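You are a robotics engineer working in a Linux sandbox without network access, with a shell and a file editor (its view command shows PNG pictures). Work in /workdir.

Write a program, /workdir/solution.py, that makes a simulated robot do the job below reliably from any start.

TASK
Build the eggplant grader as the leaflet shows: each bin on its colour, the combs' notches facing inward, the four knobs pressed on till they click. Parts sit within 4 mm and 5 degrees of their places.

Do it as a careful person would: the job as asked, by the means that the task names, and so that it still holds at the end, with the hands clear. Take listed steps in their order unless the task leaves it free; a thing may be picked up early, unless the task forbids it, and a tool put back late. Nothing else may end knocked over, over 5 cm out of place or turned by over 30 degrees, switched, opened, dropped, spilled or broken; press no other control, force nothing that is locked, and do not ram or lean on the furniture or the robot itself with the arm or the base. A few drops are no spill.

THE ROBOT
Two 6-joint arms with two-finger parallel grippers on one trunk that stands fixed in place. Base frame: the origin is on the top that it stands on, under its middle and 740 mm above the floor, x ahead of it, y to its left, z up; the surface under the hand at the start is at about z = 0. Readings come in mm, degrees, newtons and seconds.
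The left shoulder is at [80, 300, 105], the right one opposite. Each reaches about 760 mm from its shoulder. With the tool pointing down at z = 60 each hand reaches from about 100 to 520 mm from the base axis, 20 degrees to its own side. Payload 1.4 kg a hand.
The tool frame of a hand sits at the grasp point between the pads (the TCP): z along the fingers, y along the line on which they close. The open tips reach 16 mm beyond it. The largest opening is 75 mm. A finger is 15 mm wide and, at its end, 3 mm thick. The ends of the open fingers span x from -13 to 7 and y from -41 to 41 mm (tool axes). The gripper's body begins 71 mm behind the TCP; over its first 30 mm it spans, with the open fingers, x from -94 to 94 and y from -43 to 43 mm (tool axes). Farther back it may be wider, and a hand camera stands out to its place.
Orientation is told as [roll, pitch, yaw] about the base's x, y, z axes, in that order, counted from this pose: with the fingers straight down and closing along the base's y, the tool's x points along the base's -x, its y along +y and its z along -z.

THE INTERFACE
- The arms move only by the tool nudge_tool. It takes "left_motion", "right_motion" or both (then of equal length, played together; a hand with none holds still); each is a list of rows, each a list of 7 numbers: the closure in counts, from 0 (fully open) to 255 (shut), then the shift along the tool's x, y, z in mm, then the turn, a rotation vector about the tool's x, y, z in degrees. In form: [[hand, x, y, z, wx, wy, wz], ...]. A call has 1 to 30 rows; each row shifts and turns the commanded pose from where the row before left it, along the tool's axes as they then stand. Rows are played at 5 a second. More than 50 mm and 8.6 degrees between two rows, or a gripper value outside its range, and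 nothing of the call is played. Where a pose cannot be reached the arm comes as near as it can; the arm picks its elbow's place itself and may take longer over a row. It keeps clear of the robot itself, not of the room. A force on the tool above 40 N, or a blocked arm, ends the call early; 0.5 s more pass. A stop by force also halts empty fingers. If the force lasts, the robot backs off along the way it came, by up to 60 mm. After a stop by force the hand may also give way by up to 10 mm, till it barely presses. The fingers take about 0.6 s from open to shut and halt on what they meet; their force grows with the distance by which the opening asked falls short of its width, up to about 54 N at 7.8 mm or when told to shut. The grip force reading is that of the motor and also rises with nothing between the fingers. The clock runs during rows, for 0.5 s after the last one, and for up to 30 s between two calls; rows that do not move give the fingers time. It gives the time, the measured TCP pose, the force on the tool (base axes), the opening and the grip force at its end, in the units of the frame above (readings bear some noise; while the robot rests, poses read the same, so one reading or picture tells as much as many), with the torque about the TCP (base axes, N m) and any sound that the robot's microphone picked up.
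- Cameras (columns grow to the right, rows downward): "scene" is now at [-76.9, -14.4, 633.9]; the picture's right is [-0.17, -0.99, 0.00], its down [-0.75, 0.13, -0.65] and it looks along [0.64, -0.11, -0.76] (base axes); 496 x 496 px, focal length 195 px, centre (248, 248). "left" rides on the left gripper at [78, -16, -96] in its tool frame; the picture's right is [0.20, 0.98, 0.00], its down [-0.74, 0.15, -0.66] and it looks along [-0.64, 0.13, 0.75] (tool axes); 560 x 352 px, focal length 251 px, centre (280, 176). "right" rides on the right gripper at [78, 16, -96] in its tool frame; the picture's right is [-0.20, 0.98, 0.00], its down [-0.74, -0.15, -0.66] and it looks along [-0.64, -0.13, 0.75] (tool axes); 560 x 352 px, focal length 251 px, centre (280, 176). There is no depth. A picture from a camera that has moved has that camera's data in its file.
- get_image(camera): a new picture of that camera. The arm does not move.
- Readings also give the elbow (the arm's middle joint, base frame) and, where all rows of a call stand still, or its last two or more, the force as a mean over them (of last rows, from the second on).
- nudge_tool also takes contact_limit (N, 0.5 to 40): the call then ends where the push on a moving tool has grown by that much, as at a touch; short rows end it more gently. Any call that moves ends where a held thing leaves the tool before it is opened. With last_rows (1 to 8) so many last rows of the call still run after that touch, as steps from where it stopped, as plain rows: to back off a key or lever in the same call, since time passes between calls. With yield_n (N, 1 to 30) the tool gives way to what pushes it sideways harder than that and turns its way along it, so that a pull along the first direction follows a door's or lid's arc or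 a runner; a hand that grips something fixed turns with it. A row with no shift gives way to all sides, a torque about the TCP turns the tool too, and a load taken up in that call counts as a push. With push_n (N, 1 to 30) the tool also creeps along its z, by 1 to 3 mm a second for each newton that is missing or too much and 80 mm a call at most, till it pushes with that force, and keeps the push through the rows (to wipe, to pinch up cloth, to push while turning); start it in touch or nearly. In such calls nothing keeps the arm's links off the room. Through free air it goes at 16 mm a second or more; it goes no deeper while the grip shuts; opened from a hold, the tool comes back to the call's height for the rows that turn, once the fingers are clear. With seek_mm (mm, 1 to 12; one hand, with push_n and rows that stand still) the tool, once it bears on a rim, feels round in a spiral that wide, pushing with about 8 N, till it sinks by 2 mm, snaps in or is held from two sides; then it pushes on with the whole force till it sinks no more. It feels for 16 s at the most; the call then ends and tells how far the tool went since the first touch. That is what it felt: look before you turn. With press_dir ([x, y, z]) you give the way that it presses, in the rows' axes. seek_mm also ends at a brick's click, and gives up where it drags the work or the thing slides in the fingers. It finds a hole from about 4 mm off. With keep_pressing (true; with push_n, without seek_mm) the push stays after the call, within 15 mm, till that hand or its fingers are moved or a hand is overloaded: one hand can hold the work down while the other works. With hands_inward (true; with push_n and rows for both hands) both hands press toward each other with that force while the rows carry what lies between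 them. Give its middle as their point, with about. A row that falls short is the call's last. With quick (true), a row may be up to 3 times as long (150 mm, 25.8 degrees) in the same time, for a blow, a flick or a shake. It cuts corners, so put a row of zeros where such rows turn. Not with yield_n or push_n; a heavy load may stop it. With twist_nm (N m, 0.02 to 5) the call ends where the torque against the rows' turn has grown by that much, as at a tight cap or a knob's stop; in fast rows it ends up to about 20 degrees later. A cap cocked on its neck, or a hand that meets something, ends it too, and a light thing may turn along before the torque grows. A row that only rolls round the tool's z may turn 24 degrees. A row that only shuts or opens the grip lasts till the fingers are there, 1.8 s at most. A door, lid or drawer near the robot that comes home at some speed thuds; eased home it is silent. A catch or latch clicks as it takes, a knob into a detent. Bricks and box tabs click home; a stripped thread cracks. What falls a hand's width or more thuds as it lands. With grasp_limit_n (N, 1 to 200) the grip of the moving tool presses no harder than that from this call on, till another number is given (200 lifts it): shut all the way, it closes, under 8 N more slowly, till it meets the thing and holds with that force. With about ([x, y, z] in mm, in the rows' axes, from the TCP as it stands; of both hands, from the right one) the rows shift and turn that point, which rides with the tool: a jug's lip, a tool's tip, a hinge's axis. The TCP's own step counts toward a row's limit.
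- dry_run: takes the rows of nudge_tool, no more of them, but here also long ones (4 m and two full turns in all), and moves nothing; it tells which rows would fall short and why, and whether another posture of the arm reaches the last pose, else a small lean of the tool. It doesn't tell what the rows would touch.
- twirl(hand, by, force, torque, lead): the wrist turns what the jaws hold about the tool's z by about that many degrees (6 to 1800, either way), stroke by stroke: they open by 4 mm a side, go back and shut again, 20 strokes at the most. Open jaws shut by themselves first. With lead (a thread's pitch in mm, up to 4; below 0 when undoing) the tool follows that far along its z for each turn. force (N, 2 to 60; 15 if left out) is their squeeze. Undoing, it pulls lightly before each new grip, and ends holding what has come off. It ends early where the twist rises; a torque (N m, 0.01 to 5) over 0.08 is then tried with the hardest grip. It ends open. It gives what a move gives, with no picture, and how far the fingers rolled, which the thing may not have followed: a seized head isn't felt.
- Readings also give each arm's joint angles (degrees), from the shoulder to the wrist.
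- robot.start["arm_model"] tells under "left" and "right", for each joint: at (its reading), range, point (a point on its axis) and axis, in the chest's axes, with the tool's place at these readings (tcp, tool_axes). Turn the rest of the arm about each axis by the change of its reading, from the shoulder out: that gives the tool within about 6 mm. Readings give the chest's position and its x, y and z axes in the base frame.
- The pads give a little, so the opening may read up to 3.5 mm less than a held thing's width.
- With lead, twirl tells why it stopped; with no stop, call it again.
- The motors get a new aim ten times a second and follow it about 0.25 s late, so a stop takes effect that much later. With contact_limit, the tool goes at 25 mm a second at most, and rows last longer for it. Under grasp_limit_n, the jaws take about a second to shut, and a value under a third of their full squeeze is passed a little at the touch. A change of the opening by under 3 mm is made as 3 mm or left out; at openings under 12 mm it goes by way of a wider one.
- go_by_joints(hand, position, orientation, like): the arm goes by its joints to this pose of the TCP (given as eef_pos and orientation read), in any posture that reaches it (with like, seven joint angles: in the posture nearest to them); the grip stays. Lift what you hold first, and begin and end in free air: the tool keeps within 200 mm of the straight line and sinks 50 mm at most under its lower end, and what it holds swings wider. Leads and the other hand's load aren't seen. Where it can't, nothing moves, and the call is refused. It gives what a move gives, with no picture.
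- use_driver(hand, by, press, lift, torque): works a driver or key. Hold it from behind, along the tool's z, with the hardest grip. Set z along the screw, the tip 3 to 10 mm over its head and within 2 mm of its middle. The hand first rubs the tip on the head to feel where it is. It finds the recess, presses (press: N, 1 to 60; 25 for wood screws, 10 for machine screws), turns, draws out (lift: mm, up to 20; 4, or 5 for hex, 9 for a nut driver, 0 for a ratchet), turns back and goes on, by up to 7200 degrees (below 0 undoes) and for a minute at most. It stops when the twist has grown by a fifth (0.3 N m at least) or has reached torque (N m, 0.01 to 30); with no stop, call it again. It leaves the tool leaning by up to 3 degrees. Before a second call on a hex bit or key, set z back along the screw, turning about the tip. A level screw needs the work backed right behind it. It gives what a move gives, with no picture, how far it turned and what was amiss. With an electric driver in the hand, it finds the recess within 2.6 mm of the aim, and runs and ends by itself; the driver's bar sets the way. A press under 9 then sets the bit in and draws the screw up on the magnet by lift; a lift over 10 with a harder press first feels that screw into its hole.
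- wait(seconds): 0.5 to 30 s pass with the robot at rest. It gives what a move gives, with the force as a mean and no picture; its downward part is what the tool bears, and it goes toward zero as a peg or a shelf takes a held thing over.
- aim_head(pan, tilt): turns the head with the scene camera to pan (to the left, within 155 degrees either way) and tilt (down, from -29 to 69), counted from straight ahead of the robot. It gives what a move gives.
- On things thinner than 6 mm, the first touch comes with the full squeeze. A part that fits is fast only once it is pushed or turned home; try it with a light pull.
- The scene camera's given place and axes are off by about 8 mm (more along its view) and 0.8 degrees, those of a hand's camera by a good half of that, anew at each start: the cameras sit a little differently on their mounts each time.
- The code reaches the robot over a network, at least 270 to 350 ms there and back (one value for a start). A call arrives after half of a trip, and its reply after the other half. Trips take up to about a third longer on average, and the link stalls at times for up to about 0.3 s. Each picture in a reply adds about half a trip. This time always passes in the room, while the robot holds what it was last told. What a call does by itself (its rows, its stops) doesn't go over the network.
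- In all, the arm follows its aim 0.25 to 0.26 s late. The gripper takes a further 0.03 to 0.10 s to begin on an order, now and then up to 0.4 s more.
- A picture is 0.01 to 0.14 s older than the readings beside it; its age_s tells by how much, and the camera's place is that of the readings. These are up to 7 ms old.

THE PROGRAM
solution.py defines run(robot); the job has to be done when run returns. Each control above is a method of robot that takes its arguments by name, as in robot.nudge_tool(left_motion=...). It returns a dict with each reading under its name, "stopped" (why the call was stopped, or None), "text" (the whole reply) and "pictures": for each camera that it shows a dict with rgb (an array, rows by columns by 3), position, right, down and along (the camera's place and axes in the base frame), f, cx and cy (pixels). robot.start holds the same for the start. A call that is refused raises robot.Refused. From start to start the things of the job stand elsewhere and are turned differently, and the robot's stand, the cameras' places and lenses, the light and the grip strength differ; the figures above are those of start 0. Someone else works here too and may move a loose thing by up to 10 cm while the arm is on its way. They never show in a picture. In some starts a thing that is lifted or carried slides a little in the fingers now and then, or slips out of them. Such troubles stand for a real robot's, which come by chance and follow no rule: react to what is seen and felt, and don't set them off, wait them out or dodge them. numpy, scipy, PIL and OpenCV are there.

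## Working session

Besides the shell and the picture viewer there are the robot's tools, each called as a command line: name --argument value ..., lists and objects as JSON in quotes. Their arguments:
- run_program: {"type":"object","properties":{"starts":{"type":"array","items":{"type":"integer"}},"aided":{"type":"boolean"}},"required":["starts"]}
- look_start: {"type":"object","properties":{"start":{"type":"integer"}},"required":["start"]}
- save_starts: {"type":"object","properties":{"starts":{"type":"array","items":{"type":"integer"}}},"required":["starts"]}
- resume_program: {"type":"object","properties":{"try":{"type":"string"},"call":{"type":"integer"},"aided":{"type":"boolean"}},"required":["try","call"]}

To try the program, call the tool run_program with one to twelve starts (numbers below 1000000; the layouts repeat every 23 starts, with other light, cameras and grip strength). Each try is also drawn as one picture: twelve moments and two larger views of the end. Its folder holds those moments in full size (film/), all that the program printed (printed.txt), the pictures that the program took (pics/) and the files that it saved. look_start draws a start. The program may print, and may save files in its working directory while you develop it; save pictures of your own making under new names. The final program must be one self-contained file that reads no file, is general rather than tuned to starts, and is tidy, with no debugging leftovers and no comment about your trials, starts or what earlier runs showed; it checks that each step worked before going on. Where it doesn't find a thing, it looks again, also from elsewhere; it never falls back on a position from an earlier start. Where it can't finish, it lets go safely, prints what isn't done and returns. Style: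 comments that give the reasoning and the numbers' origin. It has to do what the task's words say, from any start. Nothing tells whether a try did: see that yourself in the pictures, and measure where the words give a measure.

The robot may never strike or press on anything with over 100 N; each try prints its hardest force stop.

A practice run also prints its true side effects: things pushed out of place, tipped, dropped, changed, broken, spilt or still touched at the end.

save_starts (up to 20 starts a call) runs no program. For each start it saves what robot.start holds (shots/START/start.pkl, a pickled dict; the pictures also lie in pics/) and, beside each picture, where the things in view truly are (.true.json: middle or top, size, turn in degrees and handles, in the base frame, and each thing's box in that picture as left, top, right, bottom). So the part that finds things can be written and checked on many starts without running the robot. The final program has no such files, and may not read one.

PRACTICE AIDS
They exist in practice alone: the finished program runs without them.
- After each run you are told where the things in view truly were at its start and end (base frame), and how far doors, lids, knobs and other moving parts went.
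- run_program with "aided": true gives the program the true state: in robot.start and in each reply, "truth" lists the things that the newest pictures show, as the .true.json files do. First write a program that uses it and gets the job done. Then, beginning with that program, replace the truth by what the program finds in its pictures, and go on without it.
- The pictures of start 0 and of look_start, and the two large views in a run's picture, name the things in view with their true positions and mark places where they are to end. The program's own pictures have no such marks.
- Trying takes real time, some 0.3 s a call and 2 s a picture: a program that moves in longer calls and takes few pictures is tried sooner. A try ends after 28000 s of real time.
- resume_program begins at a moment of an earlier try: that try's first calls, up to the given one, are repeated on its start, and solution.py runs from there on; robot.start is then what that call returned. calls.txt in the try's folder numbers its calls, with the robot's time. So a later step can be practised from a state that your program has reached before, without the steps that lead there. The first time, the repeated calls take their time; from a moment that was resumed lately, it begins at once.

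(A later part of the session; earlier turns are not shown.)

View /workdir/v/a.png

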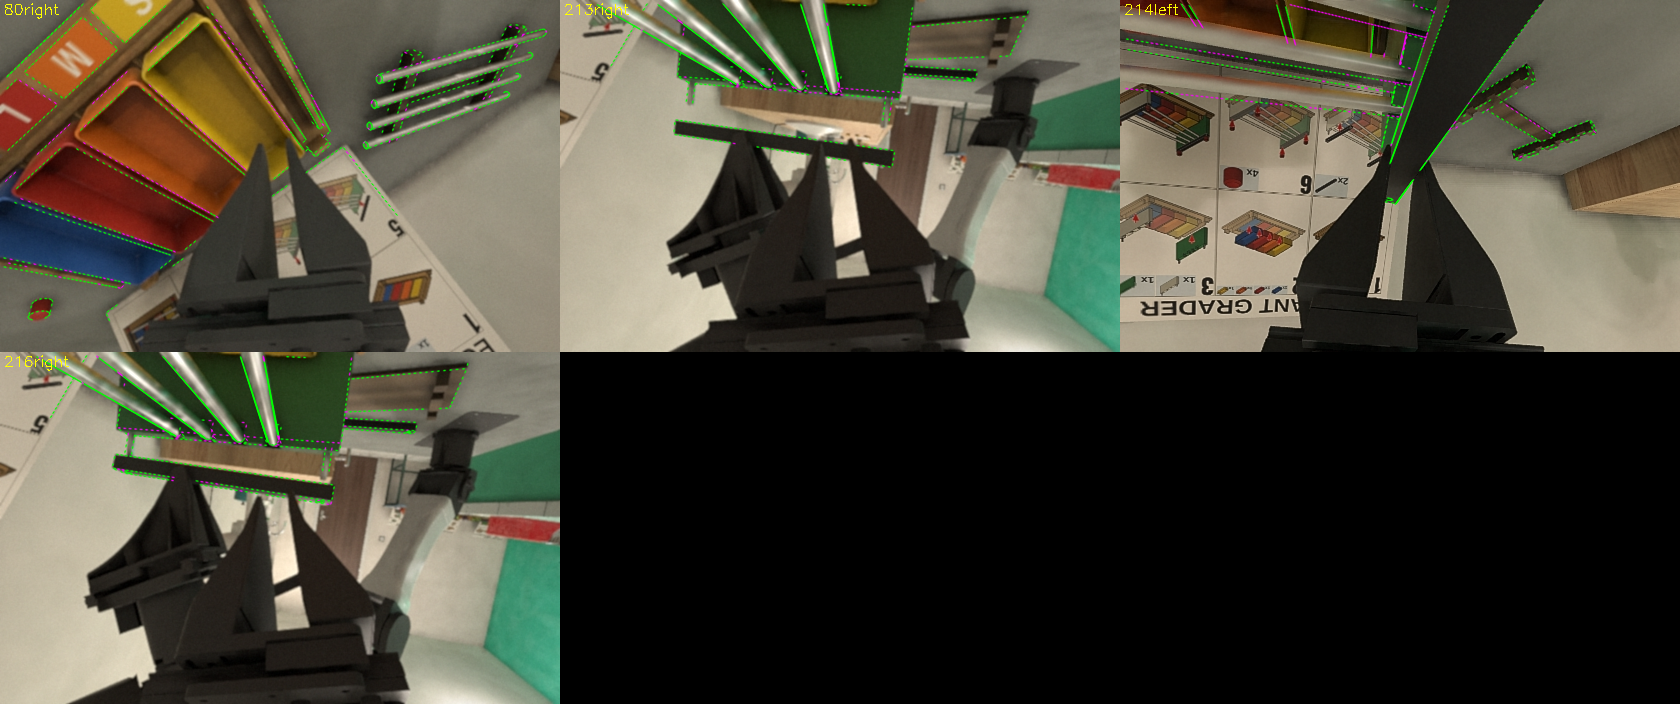

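```bash
cd /workdir && ls && wc -l dev/p[0-9]*.py && df -h . | tail -1
```

```text
__pycache__
build.sh
dev
kl.sh
lg.sh
mont.py
old
pics
runs
shots
showtruth.py
showtruth2.py
solution.py
st.sh
start0
v
   194 dev/p10_kin.py
   175 dev/p20_shapes.py
   249 dev/p25_parts.py
   338 dev/p30_vision.py
   192 dev/p40_belief.py
   244 dev/p50_arm.py
   320 dev/p60_world.py
   101 dev/p62_fallen.py
   211 dev/p65_grips.py
   300 dev/p70_plan.py
   217 dev/p80_survey.py
   292 dev/p85_fitter.py
   173 dev/p90_job.py
  3006 total
/dev/vda        252G   34G   48G  42% /
```

```bash
cd /workdir && cat st.sh kl.sh lg.sh && ./st.sh 036 | head -70
```

```text
#!/bin/bash
# st.sh RUN : mishaps and odd calls of every start of a run
for d in /workdir/runs/$(printf %03d $1)_start*; do echo "== ${d##*/} $(tail -1 $d/printed.txt | cut -c1-80)"; grep -E "MISHAP|CALL|Error|False\]|False,|AGAINST" $d/log.txt | grep -v "heard: snap$" | sed -E 's/ +/ /g; s/ [0-9]+s\]/]/; s/look (left|right|scene) .* MISSED/MISSED/' | awk '{k=$0; sub(/^\[[^]]*\]/,"",k); if (k!=p) print; p=k}' | cut -c1-${3:-170} | head -${2:-12}; done
#!/bin/bash
# kl.sh RUN START from-call lines : outline of the log
awk -F'[][ ]' -v c=$3 '$2>=c' /workdir/runs/$(printf %03d $1)_start$2/log.txt | grep -E "INSTALL|MISHAP|DROP|LOCATED|AGAINST|CALL| move |guess|held width${5:+|$5}" | sed -E 's/ +/ /g; s/\[ /[/g; s/ \]/]/g; s/ [0-9]+s\]/]/; s/ \| est-true.*//' | cut -c1-130 | head -$4
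#!/bin/bash
# lg.sh run from-pattern [max lines] : compact log
f=$(ls -d /workdir/runs/$(printf %03d ${1%%_*})_start${2})/log.txt; shift; shift
sed -n "/${1:-.}/,\$p" $f | grep -Ev "${3:-look|route}" | sed -E 's/ +/ /g; s/\[ /[/g; s/ \]/]/g; s/ [0-9]+s\]/]/; s/True //' | cut -c1-${4:-150} | head -${2:-100}
== 030_start70 DONE [] calls 826 pics 261 clicks 4 2107s
[345 p112] MISHAP dropped the rod (lift)
[443 p145] MISHAP dropped the keeper bar (travel 0.33)
[519 p169] MISHAP dropped the keeper bar (lift)
[577 p187] MISHAP no way to take the keeper bar to its place
[750 p238] MISHAP the hand does not get to the knob
== 030_start71 DONE [] calls 1032 pics 322 clicks 4 2416s
[93 p31] MISHAP dropped the orange bin (lift)
[152 p49] MISHAP dropped the red bin (travel 0.51)
[470 p151] MISHAP dropped the keeper bar (travel 0.22)
[605 p193] MISHAP dropped the knob (lift)
[660 p211] MISHAP dropped the knob (travel 0.29)
[680 p217] MISHAP the hand does not get to the knob
[693 p220] MISHAP dropped the knob (travel 0.44)
[758 p240] MISHAP dropped the knob (travel 0.63)
== 030_start72 calls 1501 pics 500 clicks 0 4376s
[168 p54] MISHAP dropped the blue bin (lift)
[221 p71] AGAINST right red bin TRUE [30. -0.5 32. ] z[12.0, 52.0] tilt 0 | est-true [ 0.1 -0.5 0.1] z 12.1 52.2
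[221 p71] AGAINST right blue bin TRUE [94. -1.6 32. ] z[12.0, 52.0] tilt 0 | est-true [-0.1 1.5 0.2] z 12.0 52.4
[434 p142] CALL nudge_tool stopped in row 7 (left hand): the held thing left the tool; the commanded pose is now the measured one stopped in row 7 (left hand): the held t
[434 p142] MISHAP the rod slipped out
[463 p151] MISHAP dropped the rod (travel 0.29)
[486 p159] MISHAP no way to take the rod to its place
[519 p170] CALL nudge_tool stopped in row 28 (left hand): the force on the tool passed its limit at 41 N (the readings are from after the stop); the commanded pose is now
[521 p170] CALL nudge_tool stopped in row 6 (left hand): the force on the tool passed its limit at 41 N (the readings are from after the stop); the commanded pose is now 
[525 p170] MISHAP the left arm is blocked
[623 p199] MISHAP no way to take the rod to its place
 if DBG['calls'] > globals().get('CAP', 1500): raise RuntimeError('call cap')
== 030_start73 DONE [] calls 805 pics 255 clicks 4 1885s
[465 p153] MISHAP dropped the keeper bar (travel 0.55)
[635 p206] MISHAP dropped the knob (lift)
[735 p236] MISHAP dropped the knob (travel 0.25)
== 030_start74 DONE [] calls 770 pics 247 clicks 4 1843s
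[357 p121] MISHAP dropped the rod (lift)
[578 p190] MISHAP dropped the knob (travel 0.17)
[707 p231] MISHAP dropped the knob (travel 0.20)
== 030_start75 DONE [] calls 798 pics 256 clicks 4 1933s
[92 p31] MISHAP no free way for the right arm
[449 p150] MISHAP dropped the keeper bar (travel 0.20)
[638 p210] MISHAP dropped the knob (travel 0.30)
[708 p230] MISHAP dropped the knob (travel 0.17)
== 030_start76 DONE [] calls 895 pics 279 clicks 4 2242s
[226 p71] MISHAP dropped the white comb (travel 0.14)
[466 p149] MISHAP dropped the keeper bar (travel 0.39)
[559 p177] MISHAP dropped the keeper bar (travel 0.49)
[774 p244] MISHAP dropped the knob (travel 0.13)
== 030_start77 DONE [] calls 795 pics 255 clicks 4 2030s
[117 p38] CALL nudge_tool stopped in row 3 (right hand): the arm was blocked; the commanded pose is now the measured one the right forearm leant on something, up to 11 N 
[262 p86] AGAINST right orange bin TRUE [-30. 0. 32.] z[12.0, 52.0] tilt 0 | est-true [-0.5 0. 0.5] z 12.3 52.6
[465 p156] MISHAP dropped the keeper bar (travel 0.54)
[648 p212] CALL nudge_tool None heard: snap | stops so far: 1
[670 p217] MISHAP dropped the knob (travel 0.25)
[709 p231] CALL nudge_tool None heard: snap | stops so far: 1
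== 030_start78 DONE [] calls 1045 pics 332 clicks 4 2415s
[176 p58] AGAINST right orange bin TRUE [-29. 0.5 32. ] z[12.0, 52.0] tilt 0 | est-true [-0.1 0.6 0.2] z 12.2 52.3
[178 p59] AGAINST right orange bin TRUE [-29. 0.5 32. ] z[12.0, 52.0] tilt 0 | est-true [-0. 0.6 0.3] z 12.2 52.3
[180 p60] SITS [True, True, False, True]
[366 p123] AGAINST left red bin TRUE [32. -0.6 32. ] z[12.0, 52.0] tilt 0 | est-true [-0.4 1. 0.3] z 12.0 52.5
[918 p292] MISHAP dropped the knob (travel 0.19)
== 030_start79 DONE [] calls 1218 pics 378 clicks 4 2937s
[471 p158] MISHAP dropped the keeper bar (travel 0.28)
[527 p176] CALL nudge_tool None left hand out of reach, approached as far as the arm can: row 1 (row 1: the arm would meet the robot's body; short by 7.0 mm and 5.0 degre
[529 p176] CALL nudge_tool None left hand out of reach, approached as far as the arm can: row 1 (row 1: the arm would meet the robot's body; short by 6.0 mm and 4.0 degre
[531 p176] CALL nudge_tool None left hand out of reach, approached as far as the arm can: row 1 (row 1: the arm would meet the robot's body; short by 5.0 mm and 4.0 degre
[533 p176] MISHAP the left arm is blocked
[534 p176] CALL nudge_tool None left hand out of reach, approached as far as the arm can: row 1 (row 1: the arm would meet the robot's body; short by 5.0 mm and 0.0 degre
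[686 p220] MISHAP dropped the knob (travel 0.41)
[864 p271] MISHAP dropped the knob (travel 0.35)
[995 p311] CALL nudge_tool None heard: thud
[995 p311] MISHAP dropped the knob (travel 0.65)
```

```bash
cd /workdir && cat dev/p85_fitter.py
```

```text
# ---------------------------------------------------------------------------
# Picking a part up and putting it into its seat
# ---------------------------------------------------------------------------

HELD_BACK = 3.0              # mm: a hand that stays so far above its aim has set its part on a rim


class Fitter:
    def __init__(self, world, planner, scout):
        self.world, self.planner, self.scout = world, planner, scout

    def install(self, part, seat):
        """Bring a part to its seat, or else a step nearer to it."""
        move = None
        try:
            for thing in [taker.root() for taker in seat.takers()[:1]] + [part]:
                if thing.missed:
                    self.scout.find_again(thing)
            move = self.planner.move(part, seat)
            if not move:
                part.forget()                      # it may not even be what it was taken for
                raise Mishap(f"no way to take the {part.name} to its place")
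            if self.pick(part, move):
                self.put(part, move.arm, move.seat)
        except Mishap:
            part.failures.append(move)
            raise

    def inspect(self, seats, votes=None):
        """Look the seats over till the pictures agree, and empty those whose part is not in place.

        votes: what earlier pictures told of each.  Where a click was heard, that tells it better than any.
        """
        def undecided(seat):
            return abs(sum(votes[seat])) < (2 if -1 in votes[seat] else 1)

        votes = {seat: (votes or {}).get(seat, []) for seat in seats if not seat.clicks}
        self.world.at_work = [seat.parent.root() for seat in seats[:1]]
        for seat in list(votes) * 3:
            eye = undecided(seat) and self.scout.look_at(apply(seat.pose(), seat.part.shape.hull()).mean(0), seat.part)
            for other in filter(undecided, votes) if eye else ():
                votes[other].append(self.world.verdict(eye, other.part, other))
        for seat in votes:
            if sum(votes[seat]) < 0:
                print(f"the {seat.part.name} is not in its place")
                seat.part.forget()
                seat.part = None
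            else:
                seat.part.missed = False

    def free_hands(self):
        """Put down on the table what a hand still holds, or note that it is gone."""
        for arm in self.world.arms:
            part = arm.held
            if part and arm.gripping():
                arm.lift = part.grips.weight
                arm.go(self.planner.way_out(arm, arm.pose(), 25), step=5, free=False)
                spot = self.planner.put_down_spot(arm)
                if not spot:
                    raise Mishap(f"no room to put the {part.name} down")
                self.put(part, arm, spot)
                part.forget()                      # it may not be the way up that it is believed to be
            elif part:
                part.forget()
                arm.held, arm.lift = None, 0.0
                arm.open_to(part.grips.wide)
                arm.go(self.planner.way_out(arm, arm.pose(), 25), free=False)

    def lower_and_let_go(self, arm):
        """The last resort for a held part: straight down till it touches something."""
        part = arm.held
        height = apply(part.pose(), part.shape.hull())[:, 2].min()
        arm.go(raised(arm.pose(), -height), step=5, free=False, contact_limit=6)
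        arm.held, arm.lift = None, 0.0
        arm.open_to(part.grips.wide)
        arm.go(backed(arm.pose()), step=6, free=False)

    def pick(self, part, move):
        """Take a part and lift it.  False if it turned out to lie elsewhere."""
        world, scout, arm, grips = self.world, self.scout, move.arm, part.grips
        world.at_work = [part]
        scout.rest(world.other(arm))
        arm.open_to(grips.wide)
        planned = part.pose()
        scout.travel(arm, arm.solve(backed(planned @ move.grasp)))
        for back in (22, 8):
            world.look(arm)
            shift, angle = gap(part.pose(), planned)
            if back > 8 and 0 < part.seen < 0.62 and not (part.parent or part.fallen):
                part.forget()                      # moved along its length, it still shows half of its edges
            if not part.found() or part.missed or shift > 12 or angle > 6 and part.period > 1:
                arm.go(backed(planned @ move.grasp), step=6, free=False)
                return False
            there = arm.go(backed(part.pose() @ move.grasp, back), step=6)
            if not there:
                break
        if not there or arm.settle(part.pose() @ move.grasp, 1.0) > 4:
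            arm.go(backed(arm.pose()), step=6, free=False)
            raise Mishap(f"the hand does not get to the {part.name}")
        arm.open_to(0)
        if not max(grips.width - 5, 0.8) < arm.width < grips.width + 2:
            arm.open_to(grips.wide)
            part.forget()
            arm.go(backed(arm.pose()), step=6)
            raise Mishap(f"the fingers missed the {part.name}")
        self._take_hold(arm, part, move)
        arm.lift = grips.weight
        arm.go(self.planner.way_out(arm, arm.pose(), 30), step=6, free=False)
        world.look(arm)
        return True

    def _take_hold(self, arm, part, move):
        """Believe that the part goes with the hand, squared up between the pads."""
        part.attach(arm, inv(move.alike))
        arm.held, arm.held_width, grasp, part.fallen = part, arm.width, move.alike @ move.grasp, False
        part.loosen([0.5, 3, 0.5, 2, 0.7, 2])

        def off(x):
            T = part.relative(x) @ grasp
            return np.r_[apply(T, PINCH * UP)[1] / 0.3, T[[0, 2], 1] / np.radians(0.7)]

        self.world.belief.require(off, part.block)

    def _tool_for(self, part, seat, miss):
        return seat.missed_by(miss) @ inv(part.relative())

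    def _post_watcher(self, arm, part, seat, unlike=()):
        """Bring the other hand's camera to where it best shows what the arm's own cannot.  False if that fails."""
        watcher = self.world.other(arm)
        now, sunk = arm.joints(), seat.stages()[0].sunk
        home = self._tool_for(part, seat, 0 * sunk)
        busy = [arm.balls()]
        for T in (home, backed(home)):
            with arm.imagined_at(np.where(np.isnan(arm.solve(T)), now, arm.solve(T))):
                busy.append(arm.balls())
        ends = apply(seat.pose(), seat.points()) + (seat.depth if len(seat.ends) == 1 else 0) * UP
        size = np.ptp(ends, axis=0).max()
        watcher.open_to(15)
        with arm.imagined_at(arm.solve(self._tool_for(part, seat, sunk + 3 * UP))):
            views = self.planner.best_views(watcher, [ends.mean(0), ends[0], ends[-1]], (135 + 0.2 * size, 260 + 0.4 * size),
                                            part, seat.ends, arm, unlike, others=np.concatenate(busy))
        return self.scout.visit(watcher, views)

    def put(self, part, arm, seat):
        world = self.world
        world.at_work = [part] + seat.takers()
        clicks = world.clicks
        for _ in range(2):
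            eyes = self._approach(part, arm, seat)
            if self._insert(part, arm, seat, eyes[0]) and self._seat(part, arm, seat):
                break
            arm.go(self.planner.way_out(arm, arm.pose(), seat.depth + 15), step=5, free=False)
            part.loosen(2 * SLIP)
        else:
            raise Mishap(f"the {part.name} does not go into its place")
        if seat.clicks and world.clicks == clicks:
            self._press(part, arm, seat)
        self._let_go(part, arm, seat)
        for eye in eyes[::-1]:
            world.look(eye)
        votes = [world.verdict(eye, part, seat) for eye in eyes if seat.parent and not seat.clicks]
        arm.go(self.planner.way_out(arm, arm.pose(), 0), free=False)
        seat.part = part
        if seat.parent:
            self.inspect([seat], {seat: votes})

    def _approach(self, part, arm, seat):
        """Bring the part close over its seat.  Gives the cameras that watch it, the better one first."""
        world = self.world
        above = self._tool_for(part, seat, seat.stages()[0].hover[:1] * [0, 0, 1])
        self.scout.travel(arm, arm.solve(self.planner.way_out(arm, above, 16)))
        world.look(arm)
        eyes = [arm]
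        if not seat.roomy and self._post_watcher(arm, part, seat):
            eyes.insert(0, world.other(arm))
            blur = self.planner.blur(eyes[0], part, seat.ends)[:, 0, 0]
            seat.ends = [seat.ends[k] for k in np.argsort(blur)]      # the end that shows better goes in first
            world.look(eyes[0])
        arm.go(self._tool_for(part, seat, seat.stages()[0].hover + 6 * UP), step=5)
        for eye in eyes[::-1]:
            world.look(eye)
        return eyes

    def _insert(self, part, arm, seat, eye):
        """Get each end of the part into its opening; false if that fails.

        The wrist is too soft to slide a part about on a rim, so one that lands there is lifted and aimed anew.
        """
        stages = seat.stages()
        hunts = [Hunt(stage.window) for stage in stages]
        end = 0
        for _ in range(9):
            stage, aside = stages[end], np.zeros((len(seat.ends), 3))
            aside[end:, :2] = hunts[end].aim()
            if end and seat.slide:
                arm.go(self._tool_for(part, seat, stage.hover + aside), step=2.5, free=False)
            else:
                self._hover(part, arm, seat, end, stage.hover + aside, eye)
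            held_back = self._sink(part, arm, seat, end, stage.sunk + aside)
            self.world.look(eye)
            done = min(seat.ends_in(part.pose()), end if held_back else 2)
            if not seat.parent or done == len(seat.ends) and not part.missed:
                return True
            if part.missed:
                return False
            done = min(done, len(stages) - 1)
            if done == end:
                hunts[end].failed((seat.miss(part.pose()) - stage.hover)[end, :2])
                # One camera tells little along its line of sight, so it is moved when the misses add up.
                if hunts[end].misses % 3 == 0 and not seat.roomy and self._post_watcher(arm, part, seat, eye.camera()[:3, 3]):
                    eye, hunts[end] = self.world.other(arm), Hunt(stage.window)
                    self.world.look(eye)
            end = done
        return False

    def _sink(self, part, arm, seat, end, miss):
        """Lower one end into its opening.  True if it is felt to rest on a pin's tip, which tells its height.

        The arm gives about 1 mm to the newton, so these few millimetres press only lightly.
        """
        def above_tip(x):
            return (part.pose(x) @ np.r_[seat.points()[end], 1] - seat.parent.pose(x) @ top)[2:3] / 0.6

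        aim = self._tool_for(part, seat, miss)
        arm.go(aim, step=2.5, free=False)
        self._touched(part, seat)
        if seat.roomy or seat.slide or arm.pose()[2, 3] - aim[2, 3] < HELD_BACK:
            return False
        top = seat.relative() @ np.r_[seat.points()[end] + seat.depth * UP, 1]
        if abs(seat.miss(part.pose())[end, 2] - seat.depth) < 4.5:
            arm.shake()
            self.world.belief.require(above_tip, uses(part, seat.parent))
        return True

    def _hover(self, part, arm, seat, end, miss, eye):
        """Hold one end right over its opening.  Friction stops the joints a little differently each time."""
        looked = False
        for count in range(14):
            off = (seat.miss(part.pose()) - miss)[end]
            if max(np.hypot(*off[:2] / seat.window), abs(off[2]) / 3) > 0.4 + 0.03 * count:
                arm.go(self._tool_for(part, seat, miss), step=4)
                looked = False
            elif looked or not seat.parent:
                return
            else:
                self.world.look(eye)
                looked = True

    def _touched(self, part, seat):
        part.loosen(PIVOT)
        for taker in seat.takers():
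            taker.loosen(taker.give)

    def _seat(self, part, arm, seat):
        """Lower the part all the way, in the middle of its play.  False if the hand stays too high for that.

        An end on a rim would keep the part's middle up by half the depth, however it turns in the fingers.
        """
        arm.go(self._tool_for(part, seat, np.zeros((1, 3))), step=3, free=False)
        if np.abs(seat.miss(part.pose())).max() > 1.5:
            arm.go(self._tool_for(part, seat, 2.5 * UP[None]), step=3)
        arm.lift = 0.0
        arm.go(self._tool_for(part, seat, np.zeros((1, 3))), step=3, free=False)
        if seat.miss(part.pose())[:, 2].mean() < max(0.38 * seat.depth, 3.8) or not seat.parent:
            return True
        arm.lift = part.grips.weight
        return False

    def _press(self, part, arm, seat):
        """Press ever harder till it clicks.  Friction takes a sixth, so the last step stays under the stop at 40 N."""
        clicks, home = self.world.clicks, self._tool_for(part, seat, np.zeros((1, 3)))
        for force in (16, 22, 28, 34, 39, 43):
            arm.lift = -force
            if not arm.go(home, free=False) or self.world.clicks > clicks:
                break
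        arm.lift = 0.0
        arm.go(home, free=False)
        if self.world.clicks == clicks:
            raise Mishap(f"the {part.name} does not click")

    def _let_go(self, part, arm, seat):
        arm.held = None
        arm.open_to(part.grips.loose)
        self._touched(part, seat)
        part.attach(seat.parent)
        part.loosen(spread(1.0, 1.5, 2.0, 0.5))          # it settles as the fingers open
        part.rests_at(seat.relative(), seat.window[0])
        if seat.falls:
            part.forget()
        arm.go(backed(arm.pose(), 30), step=6)
```

```bash
cd /workdir && cat dev/p90_job.py
```

```text
# ---------------------------------------------------------------------------
# The job
# ---------------------------------------------------------------------------

PATIENCE = 2700.0            # s for one step of the leaflet: six times what it takes if nothing goes wrong


class Job:
    def __init__(self, robot):
        self.world = world = World(robot)
        self.planner = Planner(world)
        self.scout = Scout(world, self.planner)
        self.fitter = Fitter(world, self.planner, self.scout)

        # Big things come first: what is found is masked in the search for the rest.
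        self.leaflet = world.add(Thing, "leaflet", leaflet_shape(), grain=6, period=360)
        self.base = world.add(Thing, "base", base_shape(), grain=6, period=360)
        self.base.give = spread(0.6, 0, 0, 0.2)
        grips = bin_grips(bin_shape("red"))
        self.bins = [world.add(Part, f"{colour} bin", bin_shape(colour), grips, colour, grain=5) for colour in CELLS]
        holder = world.add(Thing, "comb holder", holder_shape(), period=360)
        self.combs = []
        for colour, T in (("green", flat(-27, 0, 0, HOLDER_FLOOR)), ("white", flat(27, 0, 180, HOLDER_FLOOR))):
            shape = comb_shape(colour)
            self.combs.append(world.add(Part, f"{colour} comb", shape, comb_grips(shape, colour), colour))
            self.combs[-1].put(holder, T, [0.8, 2, 0.2, 0.2, 0.3, 0.4])
            self.combs[-1].give = np.array([0.4, 0.4, 0.05, 0.05, 1.2, 0.2])       # it rocks in its slot
        rack = world.add(Thing, "rod rest", rack_shape(), grain=3, period=360)
        grips = rod_grips(rod_shape())
        self.rods = [world.add(Part, "rod", rod_shape(), grips, grain=3) for _ in RACK_SLOTS]
        for rod, x in zip(self.rods, RACK_SLOTS):
            rod.put(rack, pose((x, 0, RACK_HEIGHT)), [0.4, 1, 0.2, 0.1, 0.1, 0.2])
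        grips = keeper_grips(keeper_shape())       # shadows look like a keeper bar, so it needs more proof
        self.keepers = [world.add(Part, "keeper bar", keeper_shape(), grips, topples=[90], grain=3.5, proof=0.76)
                        for _ in range(2)]
        grips = knob_grips(knob_shape())
        self.knobs = [world.add(Part, "knob", knob_shape(), grips, topples=[90, 180], grain=2.5, period=1)
                      for _ in range(4)]
        self.seats = set()                         # those of the steps begun so far

    def prepare(self):
        world, scout = self.world, self.scout
        for arm in world.arms:             # straight up and back from the table
            arm.run_through([REST])
        scout.overview(0.65)
        for thing in (self.leaflet, self.base):
            if not thing.found():
                raise Mishap(f"the {thing.name} is not to be seen")
            thing.confirmed = True
        for arm in world.arms:
            scout.tune(arm, self.base)
        world.look(world.head)
        scout.survey()

    @contextmanager
    def imagined_built(self):
        """For as long as this lasts, believe that all but the knobs is in its place."""
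        saved, seated = self.world.save(), []
        for seat in self.bin_seats() + self.comb_seats() + self.rod_seats() + self.keeper_seats():
            seated.append(next(part for part in seat.parts if part not in seated))
            seated[-1].put(seat.parent, seat.relative(), np.zeros(6))
        try:
            yield
        finally:
            self.world.restore(saved)

    def bring_forward(self, knob):
        """Put a knob aside while that is easy, if the grader would wall it in later."""
        planner, seats = self.planner, self.knob_seats()

        def handy(T, enough):
            return enough(move and move.cost < 4 for move in (planner.direct(knob, T, seat) for seat in seats))

        spots = sorted(planner.free_spots(knob, 150), key=partial(planner.ease, knob, knob.pose()))
        with self.imagined_built():
            spot = not handy(knob.pose(), any) and next((spot for spot in spots if handy(spot.pose(), all)), None)
        if spot:
            self.fill([spot])

    def build(self):
        """The leaflet's steps.  The bins are looked over again before the rods shut them in."""
        for knob in self.knobs:
            self.bring_forward(knob)
        bins = self.bin_seats()
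        for seats in (bins, bins + self.comb_seats(), self.rod_seats(), self.keeper_seats(), self.knob_seats()):
            self.seats.update(seats)
            for _ in range(3):
                self.fill(seats)
                self.fitter.inspect(seats)
                if all(seat.part for seat in seats):
                    break
            else:
                self.fill(seats)

    def fill(self, seats):
        """Fill the empty seats, and deal with whatever goes wrong on the way."""
        deadline = self.world.time + PATIENCE
        for _ in range(12 + 3 * len(seats)):
            if all(seat.part for seat in seats) or self.world.time > deadline:
                break
            try:
                self.fitter.free_hands()
                for thing in self.world.things:
                    if thing.anchor is None:
                        self.scout.find_again(thing)
                self.fitter.install(*self.next_step(seats))
            except Mishap as mishap:
                print(f"{mishap}; trying anew")
        if not all(seat.part for seat in seats):
            raise Mishap("too many tries have failed")

    def next_step(self, seats):
        """The first empty seat and its part; but of parts that are all alike, a fallen one or else the easiest."""
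        empty = [seat for seat in seats if not seat.part]
        empty = [seat for seat in empty if seat.parts == empty[0].parts]
        parts = [part for part in empty[0].parts if part not in [seat.part for seat in seats]]
        ease = np.array([[self.planner.ease(part, part.pose(), seat) for seat in empty] for part in parts]).clip(0, 20)
        rows, columns = linear_sum_assignment(ease)
        delay = np.array([12 * len(part.failures) - 40 * (part.fallen and None not in part.failures) for part in parts])
        k = (ease[rows, columns] + delay[rows]).argmin()
        return parts[rows[k]], empty[columns[k]]

    def leave(self):
        """End with the hands empty and drawn in, whatever has gone before."""
        for _ in range(3):
            with suppress(Mishap):
                self.fitter.free_hands()
        for arm in self.world.arms:
            with suppress(Mishap):
                if arm.held:
                    self.fitter.lower_and_let_go(arm)
                self.scout.rest(arm)

    def left_over(self):
        seated = [seat.part for seat in self.seats if seat.part and seat.part.found() and seat.holds(seat.part.pose())]
        return [part.name for part in self.world.things if isinstance(part, Part) and part not in seated]

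    def bin_seats(self):
        """From the far end on: each is held by the wall that faces the cells still empty."""
        base = self.base
        store = np.mean([part.pose()[:3, 3] for part in self.bins], 0)
        ends = [((0, y, 0), base) for y in (-BIN_FOOT[1], BIN_FOOT[1])]
        return [Seat([part], base, flat(CELLS[part.colour], 0, 0, BOARD), RIB_HEIGHT, ends, (2.5, 2.5), lift=BIN_HEIGHT + 15)
                for part in self.bins[::1 if apply(inv(base.pose()), store)[0] > 0 else -1]]

    def comb_seats(self):
        ends = [((0, y, 0), self.base) for y in (-90, 90)]
        return [Seat([part], self.base, flat(side * SLOT, 0, 90 + 90 * side, BOARD), RAIL_TOP - BOARD, ends, (1.0, 3.0), 2.5)
                for part, side in zip(self.combs, (-1, 1))]

    def rod_seats(self):
        return [RodSeat(self.rods, self.base, self.combs, number) for number in range(4)]

    def keeper_seats(self):
        return [Seat(self.keepers, comb, pose(COMB_TOP[comb.colour] * UP), PIN_LENGTH, [((0, y, 0), comb) for y in (-PIN, PIN)])
                for comb in self.combs]

    def knob_seats(self):
        return [Seat(self.knobs, comb, pose((0, y, COMB_TOP[comb.colour] + KEEPER_HEIGHT)), PIN_LENGTH - KEEPER_HEIGHT,
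                     [((0, 0, 0), comb)], clicks=True) for comb in self.combs for y in (-PIN, PIN)]


def run(robot):
    job = Job(robot)
    try:
        job.prepare()
        job.build()
    except Mishap as mishap:
        print(f"giving up: {mishap}")
    job.leave()
    print("not built in: " + ", ".join(job.left_over()) if job.left_over() else "the grader is built")
```

```bash
cd /workdir && ./st.sh 36 20 130 | head -70
```

```text
== 036_start101 DONE [] calls 793 pics 242 clicks 4 1914s
[430 p132] MISHAP the hand does not get to the rod
== 036_start102 DONE [] calls 708 pics 231 clicks 4 1759s
[232 p78] AGAINST right orange bin TRUE [-31. 0. 32.] z[12.0, 52.0] tilt 0 | est-true [-0.3 -0.1 0.3] z 12.2 52.3
[279 p94] AGAINST right rod TRUE [ -8. -56. 89.] z[49.0, 128.0] tilt 104 | est-true [ 7.2 -0.6 -1.4] z 54.9 120.3
[279 p94] AGAINST left rod TRUE [ -8. -56. 89.] z[49.0, 128.0] tilt 104 | est-true [ 7.2 -0.6 -1.4] z 54.9 120.3
[280 p94] SITS [False]
[309 p103] MISHAP no free way for the left arm
== 036_start103 DONE [] calls 694 pics 222 clicks 4 1716s
== 036_start104 DONE [] calls 743 pics 235 clicks 4 1835s
== 036_start105 DONE [] calls 702 pics 227 clicks 4 1701s
== 036_start106 DONE [] calls 688 pics 227 clicks 4 1610s
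== 036_start107 DONE [] calls 1250 pics 383 clicks 4 3190s
[68 p24] MISHAP no way to take the knob to its place
[238 p80] AGAINST right yellow bin TRUE [-90.2 0.3 32. ] z[12.0, 52.0] tilt 0 | est-true [-1.1 -0.1 0.1] z 12.0 52.1
[238 p80] AGAINST right orange bin TRUE [-31.1 0.2 32. ] z[12.0, 52.0] tilt 0 | est-true [-0.8 -0.3 0.1] z 12.1 52.1
[240 p81] AGAINST right orange bin TRUE [-31.1 0.2 32. ] z[12.0, 52.0] tilt 0 | est-true [-0.8 -0.2 0.1] z 12.0 52.1
[244 p83] SITS [True, False, True, True]
[297 p102] AGAINST right yellow bin TRUE [-90.2 0.3 32. ] z[12.0, 52.0] tilt 0 | est-true [-1. -0.3 0.4] z 12.3 52.5
[303 p104] AGAINST right yellow bin TRUE [-90.2 0.3 32. ] z[12.0, 52.0] tilt 0 | est-true [-1. -0.3 0.4] z 12.4 52.5
[303 p104] SITS [False, True, True, True]
[353 p121] AGAINST right orange bin TRUE [-30.1 0.1 32. ] z[12.0, 52.0] tilt 0 | est-true [-0.3 -0.5 0.3] z 12.1 52.6
[435 p150] AGAINST right orange bin TRUE [-30.1 0.1 32. ] z[12.0, 52.0] tilt 0 | est-true [-0.2 -0.5 0.4] z 12.2 52.7
[716 p227] CALL nudge_tool None left hand out of reach, approached as far as the arm can: row 1 (row 1: joint 4 at its end (1 is a
[717 p227] CALL nudge_tool None left hand out of reach, approached as far as the arm can: row 1 (row 1: joint 4 at its end (1 is a
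[718 p227] CALL nudge_tool None left hand out of reach, approached as far as the arm can: row 1 (row 1: joint 4 at its end (1 is a
[870 p265] AGAINST right keeper bar TRUE [-129.3 -2.2 124. ] z[116.0, 131.0] tilt 2 | est-true [-3.3 1.2 -2.2] z 111.2 132.4
[870 p265] AGAINST left keeper bar TRUE [-129.3 -2.2 124. ] z[116.0, 131.0] tilt 2 | est-true [-3.3 1.2 -2.2] z 111.2 132.4
[871 p265] SITS [False]
[893 p271] MISHAP the fingers missed the keeper bar
== 036_start108 DONE [] calls 743 pics 240 clicks 4 1896s
== 036_start109 DONE [] calls 716 pics 234 clicks 4 1731s
[245 p82] AGAINST right yellow bin TRUE [-91. 1.6 32. ] z[12.0, 52.0] tilt 0 | est-true [-0.9 -1.2 0.3] z 12.1 52.5
[245 p82] AGAINST right orange bin TRUE [-31. -0.5 32. ] z[12.0, 52.0] tilt 0 | est-true [-0.6 -0.6 0.3] z 12.2 52.4
[253 p85] SITS [True, False, True, True, True, True]
== 036_start110 DONE [] calls 703 pics 220 clicks 4 1660s
[661 p209] CALL nudge_tool None left hand out of reach, approached as far as the arm can: row 1 (row 1: the arm would meet the rob
[662 p209] MISHAP the hand does not get to the knob
== 036_start111 DONE [] calls 677 pics 217 clicks 4 1605s
== 036_start112 DONE [] calls 892 pics 278 clicks 4 2226s
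[323 p103] MISHAP no free way for the right arm
[373 p120] MISHAP the rod does not go into its place
[400 p128] MISHAP no way to take the rod to its place
[847 p266] CALL nudge_tool None left hand out of reach, approached as far as the arm can: row 1 (row 1: the arm would meet the rob
[848 p266] MISHAP the hand does not get to the knob
[849 p266] MISHAP no free way for the left arm
```

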